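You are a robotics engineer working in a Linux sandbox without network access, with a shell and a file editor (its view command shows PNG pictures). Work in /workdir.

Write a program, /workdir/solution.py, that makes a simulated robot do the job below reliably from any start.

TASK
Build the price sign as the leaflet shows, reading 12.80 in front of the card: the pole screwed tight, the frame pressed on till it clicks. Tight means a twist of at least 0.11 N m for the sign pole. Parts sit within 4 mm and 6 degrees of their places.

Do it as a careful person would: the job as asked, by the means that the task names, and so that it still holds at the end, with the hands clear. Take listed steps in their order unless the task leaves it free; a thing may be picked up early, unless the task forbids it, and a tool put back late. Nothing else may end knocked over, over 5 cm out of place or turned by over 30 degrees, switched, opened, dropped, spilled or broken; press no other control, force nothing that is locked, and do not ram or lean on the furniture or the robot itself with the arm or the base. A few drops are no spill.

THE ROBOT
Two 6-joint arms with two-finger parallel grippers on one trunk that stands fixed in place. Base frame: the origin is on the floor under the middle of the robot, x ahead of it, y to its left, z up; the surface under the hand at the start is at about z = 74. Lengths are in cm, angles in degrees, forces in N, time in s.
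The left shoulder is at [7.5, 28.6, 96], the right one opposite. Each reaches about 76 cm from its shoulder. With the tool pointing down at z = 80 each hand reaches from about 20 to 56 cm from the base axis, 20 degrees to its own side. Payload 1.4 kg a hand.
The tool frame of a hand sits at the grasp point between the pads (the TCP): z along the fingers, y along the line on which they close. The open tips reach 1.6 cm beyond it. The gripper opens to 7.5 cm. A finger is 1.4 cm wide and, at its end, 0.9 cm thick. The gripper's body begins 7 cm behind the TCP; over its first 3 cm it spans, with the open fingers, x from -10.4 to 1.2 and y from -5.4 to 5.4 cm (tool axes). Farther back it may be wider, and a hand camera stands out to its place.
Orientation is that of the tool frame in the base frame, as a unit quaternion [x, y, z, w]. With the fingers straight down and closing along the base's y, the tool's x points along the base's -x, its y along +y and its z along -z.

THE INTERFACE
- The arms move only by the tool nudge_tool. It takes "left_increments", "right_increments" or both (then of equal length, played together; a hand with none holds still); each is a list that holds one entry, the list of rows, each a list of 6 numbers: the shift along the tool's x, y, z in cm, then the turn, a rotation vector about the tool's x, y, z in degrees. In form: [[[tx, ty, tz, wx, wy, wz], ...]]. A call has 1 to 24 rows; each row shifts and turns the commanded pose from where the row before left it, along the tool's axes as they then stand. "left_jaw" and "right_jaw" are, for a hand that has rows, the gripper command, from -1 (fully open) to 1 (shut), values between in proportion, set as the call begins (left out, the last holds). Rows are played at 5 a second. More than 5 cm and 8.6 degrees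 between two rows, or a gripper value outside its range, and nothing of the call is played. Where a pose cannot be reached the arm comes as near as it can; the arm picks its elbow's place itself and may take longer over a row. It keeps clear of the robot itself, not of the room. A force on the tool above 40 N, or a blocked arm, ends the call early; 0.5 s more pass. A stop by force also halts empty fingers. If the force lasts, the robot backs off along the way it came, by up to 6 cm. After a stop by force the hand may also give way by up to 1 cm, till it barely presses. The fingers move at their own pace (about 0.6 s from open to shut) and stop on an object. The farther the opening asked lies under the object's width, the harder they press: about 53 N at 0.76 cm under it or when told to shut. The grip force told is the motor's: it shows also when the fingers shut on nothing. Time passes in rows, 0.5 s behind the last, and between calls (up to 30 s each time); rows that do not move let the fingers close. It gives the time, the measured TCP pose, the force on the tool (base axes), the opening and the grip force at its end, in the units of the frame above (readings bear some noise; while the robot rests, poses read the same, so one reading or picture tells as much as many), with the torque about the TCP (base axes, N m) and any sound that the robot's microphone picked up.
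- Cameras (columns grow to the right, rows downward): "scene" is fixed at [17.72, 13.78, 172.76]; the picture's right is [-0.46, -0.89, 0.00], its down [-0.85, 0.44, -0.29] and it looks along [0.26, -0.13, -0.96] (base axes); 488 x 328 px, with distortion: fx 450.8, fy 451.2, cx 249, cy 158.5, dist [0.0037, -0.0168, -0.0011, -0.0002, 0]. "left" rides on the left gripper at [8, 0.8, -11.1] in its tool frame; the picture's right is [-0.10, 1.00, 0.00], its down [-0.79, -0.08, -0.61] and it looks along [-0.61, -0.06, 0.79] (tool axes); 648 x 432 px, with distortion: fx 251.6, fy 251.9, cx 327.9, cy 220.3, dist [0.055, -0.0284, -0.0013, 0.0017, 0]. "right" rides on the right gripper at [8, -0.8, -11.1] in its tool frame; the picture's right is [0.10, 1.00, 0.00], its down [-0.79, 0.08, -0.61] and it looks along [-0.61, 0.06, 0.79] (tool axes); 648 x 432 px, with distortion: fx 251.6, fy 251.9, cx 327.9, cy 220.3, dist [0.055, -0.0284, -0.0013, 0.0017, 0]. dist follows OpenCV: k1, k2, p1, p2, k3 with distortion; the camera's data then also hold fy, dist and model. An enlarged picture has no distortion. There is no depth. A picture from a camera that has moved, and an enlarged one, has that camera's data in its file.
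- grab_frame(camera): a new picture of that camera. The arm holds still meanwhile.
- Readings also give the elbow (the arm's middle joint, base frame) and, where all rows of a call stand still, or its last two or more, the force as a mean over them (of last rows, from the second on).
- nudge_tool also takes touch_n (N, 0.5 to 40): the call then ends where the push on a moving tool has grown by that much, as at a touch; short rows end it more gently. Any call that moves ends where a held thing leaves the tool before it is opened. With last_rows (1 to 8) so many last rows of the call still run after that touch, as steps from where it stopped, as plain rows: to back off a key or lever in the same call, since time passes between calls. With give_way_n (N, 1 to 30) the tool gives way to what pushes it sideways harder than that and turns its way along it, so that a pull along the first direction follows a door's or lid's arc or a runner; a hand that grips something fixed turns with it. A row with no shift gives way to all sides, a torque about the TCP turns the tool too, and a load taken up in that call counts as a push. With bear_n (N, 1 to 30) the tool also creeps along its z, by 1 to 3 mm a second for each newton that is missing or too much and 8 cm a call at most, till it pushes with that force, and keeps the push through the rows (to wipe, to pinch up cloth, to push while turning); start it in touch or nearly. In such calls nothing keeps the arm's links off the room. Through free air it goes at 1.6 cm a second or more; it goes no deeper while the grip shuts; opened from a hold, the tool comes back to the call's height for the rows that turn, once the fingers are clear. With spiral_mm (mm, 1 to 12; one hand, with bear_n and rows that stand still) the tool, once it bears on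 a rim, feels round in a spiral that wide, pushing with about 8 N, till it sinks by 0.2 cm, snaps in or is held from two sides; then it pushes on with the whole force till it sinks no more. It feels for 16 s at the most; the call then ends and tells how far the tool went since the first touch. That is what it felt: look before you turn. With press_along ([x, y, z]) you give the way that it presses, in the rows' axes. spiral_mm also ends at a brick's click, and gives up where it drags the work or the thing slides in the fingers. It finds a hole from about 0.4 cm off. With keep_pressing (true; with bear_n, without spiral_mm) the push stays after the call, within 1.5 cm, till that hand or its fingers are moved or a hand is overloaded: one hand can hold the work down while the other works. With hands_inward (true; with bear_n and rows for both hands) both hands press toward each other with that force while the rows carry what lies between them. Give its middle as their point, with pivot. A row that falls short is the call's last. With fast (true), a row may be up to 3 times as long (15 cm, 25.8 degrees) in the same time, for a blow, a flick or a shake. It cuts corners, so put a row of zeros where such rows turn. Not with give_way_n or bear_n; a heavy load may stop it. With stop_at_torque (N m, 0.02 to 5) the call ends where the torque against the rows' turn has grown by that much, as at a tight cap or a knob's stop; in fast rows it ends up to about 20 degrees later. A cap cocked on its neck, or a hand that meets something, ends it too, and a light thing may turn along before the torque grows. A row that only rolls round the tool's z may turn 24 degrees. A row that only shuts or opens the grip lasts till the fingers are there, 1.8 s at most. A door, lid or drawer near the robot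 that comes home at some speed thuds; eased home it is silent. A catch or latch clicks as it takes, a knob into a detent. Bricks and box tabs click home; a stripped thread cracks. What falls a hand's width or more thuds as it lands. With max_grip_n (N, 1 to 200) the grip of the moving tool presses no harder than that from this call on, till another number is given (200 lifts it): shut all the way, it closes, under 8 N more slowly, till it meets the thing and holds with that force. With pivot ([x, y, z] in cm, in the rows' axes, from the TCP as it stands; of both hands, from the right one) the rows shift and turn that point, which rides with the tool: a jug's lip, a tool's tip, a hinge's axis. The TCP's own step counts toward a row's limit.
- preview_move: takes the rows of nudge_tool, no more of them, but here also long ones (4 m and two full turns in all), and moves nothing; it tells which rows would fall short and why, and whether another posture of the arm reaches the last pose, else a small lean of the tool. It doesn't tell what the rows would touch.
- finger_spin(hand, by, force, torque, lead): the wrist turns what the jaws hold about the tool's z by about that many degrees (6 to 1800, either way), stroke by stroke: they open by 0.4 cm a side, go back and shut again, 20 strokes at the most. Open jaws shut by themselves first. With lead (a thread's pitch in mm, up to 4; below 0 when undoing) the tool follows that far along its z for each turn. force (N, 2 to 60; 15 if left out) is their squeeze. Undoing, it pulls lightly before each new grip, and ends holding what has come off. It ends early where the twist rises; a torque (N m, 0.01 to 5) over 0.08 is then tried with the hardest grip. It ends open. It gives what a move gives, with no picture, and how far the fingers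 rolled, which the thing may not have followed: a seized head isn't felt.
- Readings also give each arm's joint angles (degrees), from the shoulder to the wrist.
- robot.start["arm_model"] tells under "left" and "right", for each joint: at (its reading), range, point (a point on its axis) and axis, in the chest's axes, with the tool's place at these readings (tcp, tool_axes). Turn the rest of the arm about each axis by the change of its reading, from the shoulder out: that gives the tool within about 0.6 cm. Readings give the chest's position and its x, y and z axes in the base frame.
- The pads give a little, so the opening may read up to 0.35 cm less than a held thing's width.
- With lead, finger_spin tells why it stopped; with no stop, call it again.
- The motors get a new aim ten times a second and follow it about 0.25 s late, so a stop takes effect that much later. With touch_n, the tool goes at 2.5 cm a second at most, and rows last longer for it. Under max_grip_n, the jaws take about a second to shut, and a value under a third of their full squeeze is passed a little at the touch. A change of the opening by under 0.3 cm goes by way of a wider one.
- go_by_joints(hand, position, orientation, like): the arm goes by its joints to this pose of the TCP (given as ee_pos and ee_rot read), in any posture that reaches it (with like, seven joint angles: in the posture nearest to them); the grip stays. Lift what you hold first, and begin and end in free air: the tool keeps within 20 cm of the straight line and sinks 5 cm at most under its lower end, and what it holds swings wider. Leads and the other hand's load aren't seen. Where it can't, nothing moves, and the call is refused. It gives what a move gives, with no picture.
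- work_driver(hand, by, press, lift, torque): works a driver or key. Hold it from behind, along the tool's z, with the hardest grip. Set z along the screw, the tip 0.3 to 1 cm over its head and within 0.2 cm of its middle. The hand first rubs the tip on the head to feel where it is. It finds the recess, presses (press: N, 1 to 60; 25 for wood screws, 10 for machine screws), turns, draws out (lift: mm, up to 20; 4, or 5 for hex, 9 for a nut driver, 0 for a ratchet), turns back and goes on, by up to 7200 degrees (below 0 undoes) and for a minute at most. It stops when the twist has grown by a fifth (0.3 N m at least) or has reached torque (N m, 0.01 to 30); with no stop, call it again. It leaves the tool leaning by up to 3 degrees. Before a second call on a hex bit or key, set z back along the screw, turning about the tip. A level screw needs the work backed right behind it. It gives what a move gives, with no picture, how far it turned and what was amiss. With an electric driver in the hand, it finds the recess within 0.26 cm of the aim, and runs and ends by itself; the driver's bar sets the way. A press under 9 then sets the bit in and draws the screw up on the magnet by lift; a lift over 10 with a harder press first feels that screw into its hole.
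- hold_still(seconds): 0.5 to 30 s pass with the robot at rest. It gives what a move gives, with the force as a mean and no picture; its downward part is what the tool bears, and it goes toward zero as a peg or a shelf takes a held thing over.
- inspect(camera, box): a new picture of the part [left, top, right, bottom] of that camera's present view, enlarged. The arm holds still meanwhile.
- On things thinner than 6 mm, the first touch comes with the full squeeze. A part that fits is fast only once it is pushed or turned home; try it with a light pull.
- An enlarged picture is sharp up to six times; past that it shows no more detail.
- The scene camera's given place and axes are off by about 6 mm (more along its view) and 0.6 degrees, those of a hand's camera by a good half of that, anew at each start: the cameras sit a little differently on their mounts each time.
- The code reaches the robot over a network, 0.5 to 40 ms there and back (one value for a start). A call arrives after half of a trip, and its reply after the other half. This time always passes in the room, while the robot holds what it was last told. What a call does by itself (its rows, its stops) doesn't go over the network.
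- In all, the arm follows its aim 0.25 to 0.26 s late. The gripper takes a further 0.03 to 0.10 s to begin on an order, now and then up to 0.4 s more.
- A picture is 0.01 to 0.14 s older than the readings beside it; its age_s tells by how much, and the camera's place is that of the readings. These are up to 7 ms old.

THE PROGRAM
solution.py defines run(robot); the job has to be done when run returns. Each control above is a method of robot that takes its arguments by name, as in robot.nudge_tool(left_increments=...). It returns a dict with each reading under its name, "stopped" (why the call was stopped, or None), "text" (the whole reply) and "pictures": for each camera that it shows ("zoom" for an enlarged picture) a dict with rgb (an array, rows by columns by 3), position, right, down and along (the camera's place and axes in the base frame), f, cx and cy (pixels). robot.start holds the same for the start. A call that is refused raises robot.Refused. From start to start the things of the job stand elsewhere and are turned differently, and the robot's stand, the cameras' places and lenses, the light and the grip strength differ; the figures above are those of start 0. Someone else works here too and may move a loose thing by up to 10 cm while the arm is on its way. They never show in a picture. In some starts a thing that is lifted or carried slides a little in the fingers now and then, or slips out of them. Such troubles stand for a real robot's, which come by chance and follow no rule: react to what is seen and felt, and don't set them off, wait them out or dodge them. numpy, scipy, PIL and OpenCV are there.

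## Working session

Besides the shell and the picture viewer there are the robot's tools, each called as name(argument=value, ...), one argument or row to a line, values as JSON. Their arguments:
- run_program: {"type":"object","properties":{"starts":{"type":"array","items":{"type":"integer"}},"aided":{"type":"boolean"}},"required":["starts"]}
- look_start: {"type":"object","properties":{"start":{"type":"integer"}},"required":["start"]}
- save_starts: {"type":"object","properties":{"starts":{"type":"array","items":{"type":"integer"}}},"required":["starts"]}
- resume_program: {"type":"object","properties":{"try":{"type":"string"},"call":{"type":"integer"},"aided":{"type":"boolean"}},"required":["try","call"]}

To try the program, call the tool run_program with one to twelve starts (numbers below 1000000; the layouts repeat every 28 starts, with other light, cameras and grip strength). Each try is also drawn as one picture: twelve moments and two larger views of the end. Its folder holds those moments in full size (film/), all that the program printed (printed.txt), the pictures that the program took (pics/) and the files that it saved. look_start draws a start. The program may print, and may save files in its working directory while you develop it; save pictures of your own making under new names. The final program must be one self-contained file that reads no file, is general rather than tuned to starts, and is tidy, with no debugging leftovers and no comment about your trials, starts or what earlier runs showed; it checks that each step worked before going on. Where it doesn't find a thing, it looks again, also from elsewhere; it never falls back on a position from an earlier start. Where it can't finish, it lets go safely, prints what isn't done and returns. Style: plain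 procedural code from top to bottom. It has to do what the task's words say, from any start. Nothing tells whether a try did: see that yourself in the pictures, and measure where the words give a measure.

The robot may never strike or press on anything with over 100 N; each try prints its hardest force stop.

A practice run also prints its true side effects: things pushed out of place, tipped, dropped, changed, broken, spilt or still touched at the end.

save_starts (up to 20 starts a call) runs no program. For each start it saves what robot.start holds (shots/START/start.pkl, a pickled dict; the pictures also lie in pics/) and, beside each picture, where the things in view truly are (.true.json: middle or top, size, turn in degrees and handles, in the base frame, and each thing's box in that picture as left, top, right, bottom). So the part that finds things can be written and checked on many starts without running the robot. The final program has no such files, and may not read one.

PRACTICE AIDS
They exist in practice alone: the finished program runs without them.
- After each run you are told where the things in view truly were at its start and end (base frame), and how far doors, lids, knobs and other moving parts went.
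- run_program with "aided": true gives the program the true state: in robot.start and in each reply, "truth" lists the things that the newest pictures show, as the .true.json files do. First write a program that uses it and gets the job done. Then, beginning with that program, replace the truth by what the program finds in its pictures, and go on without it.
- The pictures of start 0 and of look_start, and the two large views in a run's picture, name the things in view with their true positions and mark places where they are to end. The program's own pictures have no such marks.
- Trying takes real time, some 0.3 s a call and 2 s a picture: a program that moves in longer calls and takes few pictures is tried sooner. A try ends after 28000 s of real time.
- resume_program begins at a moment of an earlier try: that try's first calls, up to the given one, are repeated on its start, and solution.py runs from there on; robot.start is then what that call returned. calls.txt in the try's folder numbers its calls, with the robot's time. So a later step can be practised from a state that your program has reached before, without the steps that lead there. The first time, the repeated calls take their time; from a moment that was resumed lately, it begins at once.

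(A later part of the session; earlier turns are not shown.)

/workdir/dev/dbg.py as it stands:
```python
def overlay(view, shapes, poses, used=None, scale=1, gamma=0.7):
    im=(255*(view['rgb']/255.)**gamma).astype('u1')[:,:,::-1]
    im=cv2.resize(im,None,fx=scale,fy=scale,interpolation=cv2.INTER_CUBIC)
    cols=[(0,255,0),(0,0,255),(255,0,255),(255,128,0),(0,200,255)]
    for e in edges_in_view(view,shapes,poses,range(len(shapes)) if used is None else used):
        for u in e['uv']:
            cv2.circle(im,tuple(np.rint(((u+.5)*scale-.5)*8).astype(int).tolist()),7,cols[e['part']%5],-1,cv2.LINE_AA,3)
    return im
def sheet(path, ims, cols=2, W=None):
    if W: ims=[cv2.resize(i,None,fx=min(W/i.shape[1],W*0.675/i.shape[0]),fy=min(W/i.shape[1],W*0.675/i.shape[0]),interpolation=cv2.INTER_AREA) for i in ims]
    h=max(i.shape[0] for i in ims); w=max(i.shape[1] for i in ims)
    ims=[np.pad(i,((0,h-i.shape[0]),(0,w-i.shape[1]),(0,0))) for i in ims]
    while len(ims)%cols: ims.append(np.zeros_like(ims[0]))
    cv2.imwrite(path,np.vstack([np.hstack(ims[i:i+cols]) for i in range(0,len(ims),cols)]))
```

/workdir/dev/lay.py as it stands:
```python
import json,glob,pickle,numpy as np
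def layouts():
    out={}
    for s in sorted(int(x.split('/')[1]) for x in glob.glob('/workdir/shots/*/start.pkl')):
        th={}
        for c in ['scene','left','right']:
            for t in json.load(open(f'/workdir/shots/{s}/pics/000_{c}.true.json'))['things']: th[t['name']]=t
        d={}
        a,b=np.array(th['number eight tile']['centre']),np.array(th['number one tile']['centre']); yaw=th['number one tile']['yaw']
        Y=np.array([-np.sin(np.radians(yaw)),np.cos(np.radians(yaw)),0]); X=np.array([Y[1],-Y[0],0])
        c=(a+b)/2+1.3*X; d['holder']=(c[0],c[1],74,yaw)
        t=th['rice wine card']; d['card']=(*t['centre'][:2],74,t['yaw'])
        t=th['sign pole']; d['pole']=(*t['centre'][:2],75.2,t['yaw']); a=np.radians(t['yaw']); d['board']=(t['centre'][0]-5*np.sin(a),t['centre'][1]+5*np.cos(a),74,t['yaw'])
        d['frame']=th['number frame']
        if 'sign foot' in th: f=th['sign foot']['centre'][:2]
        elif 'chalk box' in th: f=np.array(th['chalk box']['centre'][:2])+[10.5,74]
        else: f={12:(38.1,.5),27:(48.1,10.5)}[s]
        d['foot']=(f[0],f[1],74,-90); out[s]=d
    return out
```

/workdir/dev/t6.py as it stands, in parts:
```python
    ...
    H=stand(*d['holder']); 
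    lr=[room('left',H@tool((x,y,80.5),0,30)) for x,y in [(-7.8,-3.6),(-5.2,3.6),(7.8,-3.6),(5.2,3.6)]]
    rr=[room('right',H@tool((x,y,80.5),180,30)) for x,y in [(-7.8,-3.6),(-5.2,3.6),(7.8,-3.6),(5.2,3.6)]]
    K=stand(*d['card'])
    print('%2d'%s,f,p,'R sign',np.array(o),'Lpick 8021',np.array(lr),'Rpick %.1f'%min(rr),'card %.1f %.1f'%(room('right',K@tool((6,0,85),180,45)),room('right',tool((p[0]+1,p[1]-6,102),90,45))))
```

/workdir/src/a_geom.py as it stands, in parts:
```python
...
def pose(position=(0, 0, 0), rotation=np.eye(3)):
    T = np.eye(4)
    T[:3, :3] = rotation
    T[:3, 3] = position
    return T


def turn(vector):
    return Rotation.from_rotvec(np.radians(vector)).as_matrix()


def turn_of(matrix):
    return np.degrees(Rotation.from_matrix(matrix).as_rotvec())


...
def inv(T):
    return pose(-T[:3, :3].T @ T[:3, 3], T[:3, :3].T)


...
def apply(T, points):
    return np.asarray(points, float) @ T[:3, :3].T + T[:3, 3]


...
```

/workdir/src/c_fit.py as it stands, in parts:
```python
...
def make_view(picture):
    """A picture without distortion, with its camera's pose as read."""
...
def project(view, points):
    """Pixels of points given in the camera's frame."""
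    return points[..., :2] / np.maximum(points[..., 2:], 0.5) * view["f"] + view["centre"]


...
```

```bash
cd /workdir && sed -i "s/x.split('\/')\[1\]/x.split('\/')[3]/" dev/lay.py && python3 dev/t6.py | tail -28
```

```text
 0 [43.1  5.5] [32.1  4.5] R sign [ 5.6  9.8  6.   6.  10.9 10.9] Lpick 8021 [-12 -12 -12 -12] Rpick -12.0 card -12.0 11.6
 1 [33.1  5.5] [28.1  3.5] R sign [ 9.  11.6  9.   9.  11.6 11.6] Lpick 8021 [-12 -12 -12 -12] Rpick -12.0 card -12.0 11.6
 2 [38.1 10.5] [27.1  1.5] R sign [11.2 11.6 11.2 11.2 11.6 11.6] Lpick 8021 [-12 -12 -12 -12] Rpick -12.0 card -12.0 11.6
 3 [48.1 10.5] [37.1  4.5] R sign [2.2 6.4 2.6 2.6 7.5 7.5] Lpick 8021 [-12 -12 -12 -12] Rpick -12.0 card -12.0 11.6
 4 [38.1 10.5] [27.1  0.5] R sign [11.6 11.6 11.6 11.6 11.6 11.6] Lpick 8021 [-12 -12 -12 -12] Rpick -12.0 card -12.0 11.6
 6 [53.1  5.5] [42.1  4.5] R sign [-1.1  2.2 -0.8 -0.8  3.8  4.1] Lpick 8021 [-12 -12 -12 -12] Rpick -12.0 card -12.0 6.8
 7 [48.1  0.5] [37.1 -9.5] R sign [11.2 11.6 11.6 11.6 11.6 11.6] Lpick 8021 [-12 -12 -12 -12] Rpick -12.0 card -12.0 11.6
 8 [38.1 -4.5] [27.1 -8.5] R sign [11.6 11.6 11.6 11.6 11.6 11.6] Lpick 8021 [-12 -12 -12 -12] Rpick -12.0 card -12.0 11.6
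 9 [38.1 10.5] [27.1  4.5] R sign [ 8.6 11.6  8.6  8.6 11.6 11.6] Lpick 8021 [-12 -12 -12 -12] Rpick -12.0 card -12.0 11.6
10 [33.1  0.5] [27.1 -5.5] R sign [11.6 11.6 11.6 11.6 11.6 11.6] Lpick 8021 [-12 -12 -12 -12] Rpick -12.0 card -12.0 11.6
11 [38.1 10.5] [27.1  8.5] R sign [ 5.2  9.4  5.2  5.2 10.1  9.8] Lpick 8021 [-12 -12 -12 -12] Rpick -12.0 card -12.0 11.6
12 [38.1  0.5] [27.1 -5.5] R sign [11.6 11.6 11.6 11.6 11.6 11.6] Lpick 8021 [-12 -12 -12 -12] Rpick -12.0 card -12.0 11.6
13 [43.1 10.5] [32.1  7.5] R sign [3.4 7.5 3.4 3.4 8.2 8.2] Lpick 8021 [-12 -12 -12 -12] Rpick -12.0 card -12.0 11.6
14 [43.1 10.5] [32.1  1.5] R sign [ 7.9 11.6  8.2  8.2 11.6 11.6] Lpick 8021 [-12 -12 -12 -12] Rpick -12.0 card -12.0 11.6
15 [53.1 10.5] [42.1  7.5] R sign [-3.4  0.4 -3.  -3.   1.9  1.9] Lpick 8021 [-12 -12 -12 -12] Rpick -12.0 card -12.0 5.6
16 [43.1 15.5] [32.1 11.5] R sign [0.  4.1 0.4 0.  4.9 4.9] Lpick 8021 [-12 -12 -12 -12] Rpick -12.0 card -12.0 11.6
17 [33.1  0.5] [27.1 -4.5] R sign [11.6 11.6 11.6 11.6 11.6 11.6] Lpick 8021 [-12 -12 -12 -12] Rpick -12.0 card -12.0 11.6
18 [53.1 15.5] [42.1 13.5] R sign [-7.9 -3.8 -7.5 -7.1 -2.6 -2.6] Lpick 8021 [-12 -12 -12 -12] Rpick -12.0 card -12.0 2.6
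19 [38.1  5.5] [27.1 -0.5] R sign [11.6 11.6 11.6 11.6 11.6 11.6] Lpick 8021 [-12 -12 -12 -12] Rpick -12.0 card -12.0 11.6
20 [48.1  5.5] [37.1 -1.5] R sign [ 6.4 10.1  7.1  7.1 11.6 11.6] Lpick 8021 [-12 -12 -12 -12] Rpick -12.0 card -12.0 11.6
21 [33.1  0.5] [27.1 -1.5] R sign [11.6 11.6 11.6 11.6 11.6 11.6] Lpick 8021 [-12 -12 -12 -12] Rpick -12.0 card -12.0 11.6
22 [38.1  0.5] [27.1 -4.5] R sign [11.6 11.6 11.6 11.6 11.6 11.6] Lpick 8021 [-12 -12 -12 -12] Rpick -12.0 card -12.0 11.6
23 [48.1  5.5] [37.1 -1.5] R sign [ 6.4 10.1  7.1  7.1 11.6 11.6] Lpick 8021 [-12 -12 -12 -12] Rpick -12.0 card -12.0 11.6
24 [33.1  5.5] [27.1  1.5] R sign [11.2 11.6 11.2 11.2 11.6 11.6] Lpick 8021 [-12 -12 -12 -12] Rpick -12.0 card -12.0 11.6
25 [38.1  0.5] [27.1 -2.5] R sign [11.6 11.6 11.6 11.6 11.6 11.6] Lpick 8021 [-12 -12 -12 -12] Rpick -12.0 card -12.0 11.6
26 [48.1 -4.5] [ 37.1 -14.5] R sign [11.6 11.6 11.6 11.6 11.6 11.6] Lpick 8021 [-12 -12 -12 -12] Rpick -12.0 card -12.0 10.9
27 [48.1 10.5] [37.1  8.5] R sign [-0.8  3.4 -0.4 -0.4  4.5  4.5] Lpick 8021 [-12 -12 -12 -12] Rpick -12.0 card -12.0 9.8
33 [33.1  5.5] [28.1  4.5] R sign [ 7.9 11.6  8.2  8.2 11.6 11.6] Lpick 8021 [-12 -12 -12 -12] Rpick -12.0 card -12.0 11.6
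```

```bash
cd /workdir
sed -i 's/(x,y,80.5)/(x,y,6.5)/g; s/(6,0,85)/(6,0,11)/' dev/t6.py; python3 dev/t6.py | tail -28 | sed 's/R sign.*Rpick/Rpick/' | paste - - ; cat > dev/t7.py <<'E'
import sys; sys.path.insert(0,'dev')
from lay import *
for f in ['src/a_geom.py','src/b_model.py','src/c_fit.py','dev/dbg.py']: exec(open(f).read())
np.set_printoptions(precision=2,suppress=True,linewidth=170)
ims=[]
for h in ['left','right']:
    A=[];Ms=[]
    for s in layouts():
        st=pickle.load(open(f'shots/{s}/start.pkl','rb')); v=make_view(st['pictures'][h])
        tool=pose(st[h+'_ee_pos'],Rotation.from_quat(st[h+'_ee_rot']).as_matrix()); M=inv(tool)@v['read']; Ms.append(np.r_[M[:3,3],turn_of(M[:3,:3]),v['f'],v['centre']])
        g=v['rgb'].mean(2); A.append(g/np.percentile(g,70))
    print(h,np.mean(Ms,0),np.std(Ms,0))
    im=np.clip(np.median(A,0),0,1)**.7*255; im=cv2.cvtColor(im.astype('u1'),cv2.COLOR_GRAY2BGR)
    m=np.mean(Ms,0); M=pose(m[:3],turn(m[3:6])); im=cv2.resize(im[160:,100:580],None,fx=2,fy=2,interpolation=cv2.INTER_CUBIC)
    for sy in (-1,1):
        for X in [(0,3.74,1.6),(0,3.74,0),(-8.5,3.74,-7),(0,3.74,-7),(0,6.5,-7)]:
            u=project(v,apply(inv(M),np.array(X)*[1,sy,1])); cv2.circle(im,tuple(((u-[100,160]+.5)*2).astype(int).tolist()),2,(0,0,255),-1)
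    ims.append(im)
sheet('dev/a.png',ims,2)
E
python3 dev/t7.py
```

```text
 0 [43.1  5.5] [32.1  4.5] Rpick 11.6 card 11.2 11.6	 1 [33.1  5.5] [28.1  3.5] Rpick 11.6 card 11.2 11.6
 2 [38.1 10.5] [27.1  1.5] Rpick 11.6 card 7.1 11.6	 3 [48.1 10.5] [37.1  4.5] Rpick 11.6 card 4.1 11.6
 4 [38.1 10.5] [27.1  0.5] Rpick 11.6 card 9.4 11.6	 6 [53.1  5.5] [42.1  4.5] Rpick 3.8 card -7.1 6.8
 7 [48.1  0.5] [37.1 -9.5] Rpick 11.2 card -4.5 11.6	 8 [38.1 -4.5] [27.1 -8.5] Rpick 11.6 card 6.8 11.6
 9 [38.1 10.5] [27.1  4.5] Rpick 11.6 card 11.6 11.6	10 [33.1  0.5] [27.1 -5.5] Rpick 11.6 card 10.1 11.6
11 [38.1 10.5] [27.1  8.5] Rpick 11.6 card 9.0 11.6	12 [38.1  0.5] [27.1 -5.5] Rpick 11.6 card 11.6 11.6
13 [43.1 10.5] [32.1  7.5] Rpick 11.6 card 6.8 11.6	14 [43.1 10.5] [32.1  1.5] Rpick 11.6 card 5.2 11.6
15 [53.1 10.5] [42.1  7.5] Rpick 4.1 card 3.8 5.6	16 [43.1 15.5] [32.1 11.5] Rpick 11.6 card 3.4 11.6
17 [33.1  0.5] [27.1 -4.5] Rpick 11.6 card -12.0 11.6	18 [53.1 15.5] [42.1 13.5] Rpick 5.2 card 4.5 2.6
19 [38.1  5.5] [27.1 -0.5] Rpick 11.6 card 8.6 11.6	20 [48.1  5.5] [37.1 -1.5] Rpick 10.1 card 4.9 11.6
21 [33.1  0.5] [27.1 -1.5] Rpick 11.6 card 11.6 11.6	22 [38.1  0.5] [27.1 -4.5] Rpick 11.6 card 11.6 11.6
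23 [48.1  5.5] [37.1 -1.5] Rpick 11.2 card -1.9 11.6	24 [33.1  5.5] [27.1  1.5] Rpick 11.6 card 11.6 11.6
25 [38.1  0.5] [27.1 -2.5] Rpick 11.6 card 7.9 11.6	26 [48.1 -4.5] [ 37.1 -14.5] Rpick 4.5 card -6.0 10.9
27 [48.1 10.5] [37.1  8.5] Rpick 11.6 card 5.6 9.8	33 [33.1  5.5] [28.1  4.5] Rpick 11.6 card 11.6 11.6
left [  8.05   0.79 -10.95 -28.45 -31.37  91.78 251.6  327.9  220.3 ] [0.04 0.04 0.02 0.08 0.08 0.06 0.   0.   0.  ]
right [  8.03  -0.79 -11.05 -30.56 -27.7   81.1  251.6  327.9  220.3 ] [0.04 0.05 0.02 0.08 0.06 0.06 0.   0.   0.  ]
```

View /workdir/dev/a.png

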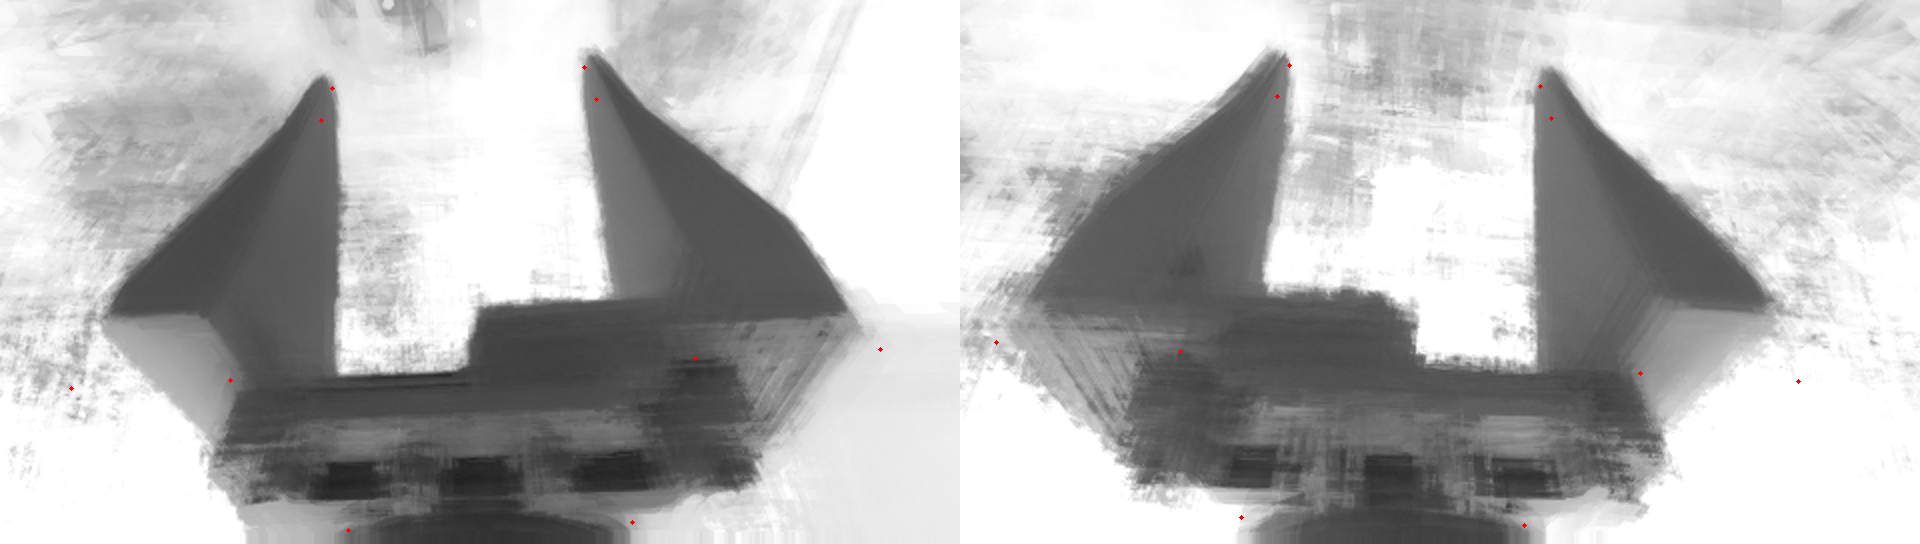

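```bash
cd /workdir && ls && ls src dev runs && cat src/a_geom.py src/b_model.py
```

```text
dev
pics
runs
shots
solution.py
src
start0
dev:
a.png
b.png
base0.py
cal.pkl
dbg.py
lay.py
m_left_0.png
m_left_1.png
m_left_2.png
m_right_0.png
m_right_1.png
m_right_2.png
m_scene_0.png
m_scene_1.png
m_scene_2.png
mo.py
mont.py
rect.py
t1.py
t2.py
t3.py
t4.py
t5.py
t6.py
t7.py

runs:
002_start1
004_start0
005_start0
006_start0
007_start0
007_start9
008_start0

src:
a_geom.py
b_model.py
c_fit.py
d_arm.py
import cv2
import numpy as np
from scipy.ndimage import gaussian_filter1d
from scipy.spatial import ConvexHull
from scipy.spatial.transform import Rotation

EX, EY, EZ = np.eye(3)


# ---------------------------------------------------------------- poses (4 x 4, cm and degrees)

def pose(position=(0, 0, 0), rotation=np.eye(3)):
    T = np.eye(4)
    T[:3, :3] = rotation
    T[:3, 3] = position
    return T


def turn(vector):
    return Rotation.from_rotvec(np.radians(vector)).as_matrix()


def turn_of(matrix):
    return np.degrees(Rotation.from_matrix(matrix).as_rotvec())


def shift(x=0.0, y=0.0, z=0.0):
    return pose((x, y, z))


def spin(x=0.0, y=0.0, z=0.0):
    return pose(rotation=turn((x, y, z)))


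def stand(x, y, z, yaw=0.0):
    return pose((x, y, z), turn((0, 0, yaw)))


def inv(T):
    return pose(-T[:3, :3].T @ T[:3, 3], T[:3, :3].T)


def nudged(T, six):
    """T shifted and turned along its own axes."""
    return T @ pose(six[:3], turn(six[3:6]))


def moved(T, six):
    """T shifted and turned about its origin along the outer axes."""
    return pose(T[:3, 3] + six[:3], turn(six[3:6]) @ T[:3, :3])


def between(A, B):
    """The six numbers for which moved(A, six) is B."""
    return np.r_[B[:3, 3] - A[:3, 3], turn_of(B[:3, :3] @ A[:3, :3].T)]


def apply(T, points):
    return np.asarray(points, float) @ T[:3, :3].T + T[:3, 3]


def norm(v):
    return float(np.linalg.norm(v))


def wrap(angle):
    return (angle + 180.0) % 360.0 - 180.0


def yaw_of(T):
    return float(np.degrees(np.arctan2(T[1, 0], T[0, 0])))


def angle_between(a, b):
    return float(np.degrees(np.arctan2(norm(np.cross(a, b)), np.dot(a, b))))


# ---------------------------------------------------------------- shapes
# A shape holds edge samples (point, direction, the normals of the two faces that meet there, which
# side is lighter when both faces or one face show), upright cylinders, and convex solids that hide things.

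def new_shape():
    return {"edges": np.zeros((0, 14)), "tubes": [], "solids": []}


def add_edge(shape, a, b, n1, n2, both=0, alone=0, step=0.25, margin=0.08):
    a, b = np.array(a, float), np.array(b, float)
    length = norm(b - a)
    count = max(2, int(round(length / step)))
    along = (b - a) / length
    at = np.linspace(margin, length - margin, 2 * count + 1)[1::2]
    rest = np.tile(np.r_[along, n1, n2, both, alone], (count, 1))
    shape["edges"] = np.vstack([shape["edges"], np.c_[a + at[:, None] * along, rest]])


def add_box(shape, low, high, tone=0, step=0.25, floor=True):
    ends = np.array([low, high], float)
    axes = np.eye(3)
    for k in range(3):
        i, j = [(2, 1), (2, 0), (0, 1)][k]
        for si in (0, 1):
            for sj in (0, 1):
                if not floor and i == 2 and si == 0:
                    continue
                a = ends[0].copy()
                a[i], a[j] = ends[si, i], ends[sj, j]
                b = a.copy()
                b[k] = ends[1, k]
                add_edge(shape, a, b, axes[i] * (2 * si - 1), axes[j] * (2 * sj - 1), 0, -tone, step)
    shape["solids"].append((np.vstack([axes, -axes]), np.r_[ends[1], -ends[0]]))


def add_opening(shape, x, y, z, length, width, step=0.25):
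    for s in (-1, 1):
        add_edge(shape, (x - length / 2, y + s * width / 2, z), (x + length / 2, y + s * width / 2, z),
                 EZ, -s * EY, -1, -1, step)
        add_edge(shape, (x + s * length / 2, y - width / 2, z), (x + s * length / 2, y + width / 2, z),
                 EZ, -s * EX, -1, -1, step / 2)


def add_ring(shape, radius, z, up, both=0, alone=0, step=0.25):
    t = np.linspace(0, 2 * np.pi, max(16, int(2 * np.pi * radius / step)), endpoint=False)
    out = np.c_[np.cos(t), np.sin(t), 0 * t]
    rest = np.tile([both, alone], (len(t), 1))
    ring = np.c_[out * radius + z * EZ, np.cross(EZ, out), np.tile(up * EZ, (len(t), 1)), out, rest]
    shape["edges"] = np.vstack([shape["edges"], ring])


def add_cylinder(shape, radius, z0, z1, tone=0, step=0.25, top=True, floor=True):
    if top:
        add_ring(shape, radius, z1, 1, 0, -tone, step)
    if floor:
        add_ring(shape, radius, z0, -1, 0, -tone, step)
    shape["tubes"].append((radius, z0, z1, -tone, step))
    t = np.linspace(0, 2 * np.pi, 24, endpoint=False)
    sides = np.c_[np.cos(t), np.sin(t), 0 * t]
    shape["solids"].append((np.vstack([sides, EZ, -EZ]), np.r_[np.full(24, radius * 0.99), z1, -z0]))


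def hull_solid(points):
    planes = np.unique(np.round(ConvexHull(points).equations, 6), axis=0)
    return planes[:, :3], -planes[:, 3]


def hidden(points, eye, solid, slack=0.03):
    """Which of the points the convex solid hides from the eye."""
    A, b = solid
    room = (b - slack) - points @ A.T
    rate = (eye - points) @ A.T
    rate[np.abs(rate) < 1e-9] = 1e-9
    t = room / rate
    enter = np.where(rate < 0, t, 0.0).max(axis=1)
    leave = np.where(rate > 0, t, 1.0).min(axis=1)
    return np.maximum(enter, 0.0) < np.minimum(leave, 1.0)


def shown_edges(shape, eye):
    """Points, directions, outward vectors, expected contrast and weights of the edges that face the eye."""
    E = shape["edges"]
    sight = eye - E[:, :3]
    sight /= np.linalg.norm(sight, axis=1)[:, None]
    c1, c2 = (E[:, 6:9] * sight).sum(1), (E[:, 9:12] * sight).sum(1)
    both = (c1 > 0) & (c2 > 0)
    sign = np.where(both, E[:, 12], E[:, 13])
    out = np.where(E[:, 12:13] != 0, E[:, 9:12], E[:, 6:9] + E[:, 9:12])
    weight = np.where(both & (sign == 0), 0.5, 1.0)
    keep = ((c1 > 0) | (c2 > 0)) & ~(both & (sign == 0) & (np.minimum(c1, c2) < 0.08))
    rows = [np.c_[E[:, :6], out, sign, weight][keep]]
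    for radius, z0, z1, alone, step in shape["tubes"]:
        far = norm(eye[:2])
        if far > radius * 1.05:
            z = np.linspace(z0, z1, 2 * max(2, int((z1 - z0) / step)) + 1)[1::2]
            for s in (-1, 1):
                t = np.arctan2(eye[1], eye[0]) + s * np.arccos(radius / far)
                side = np.array([np.cos(t), np.sin(t), 0.0])
                rest = np.tile(np.r_[EZ, side, alone, 1.0], (len(z), 1))
                rows.append(np.c_[side * radius + z[:, None] * EZ, rest])
    return np.vstack(rows)
```

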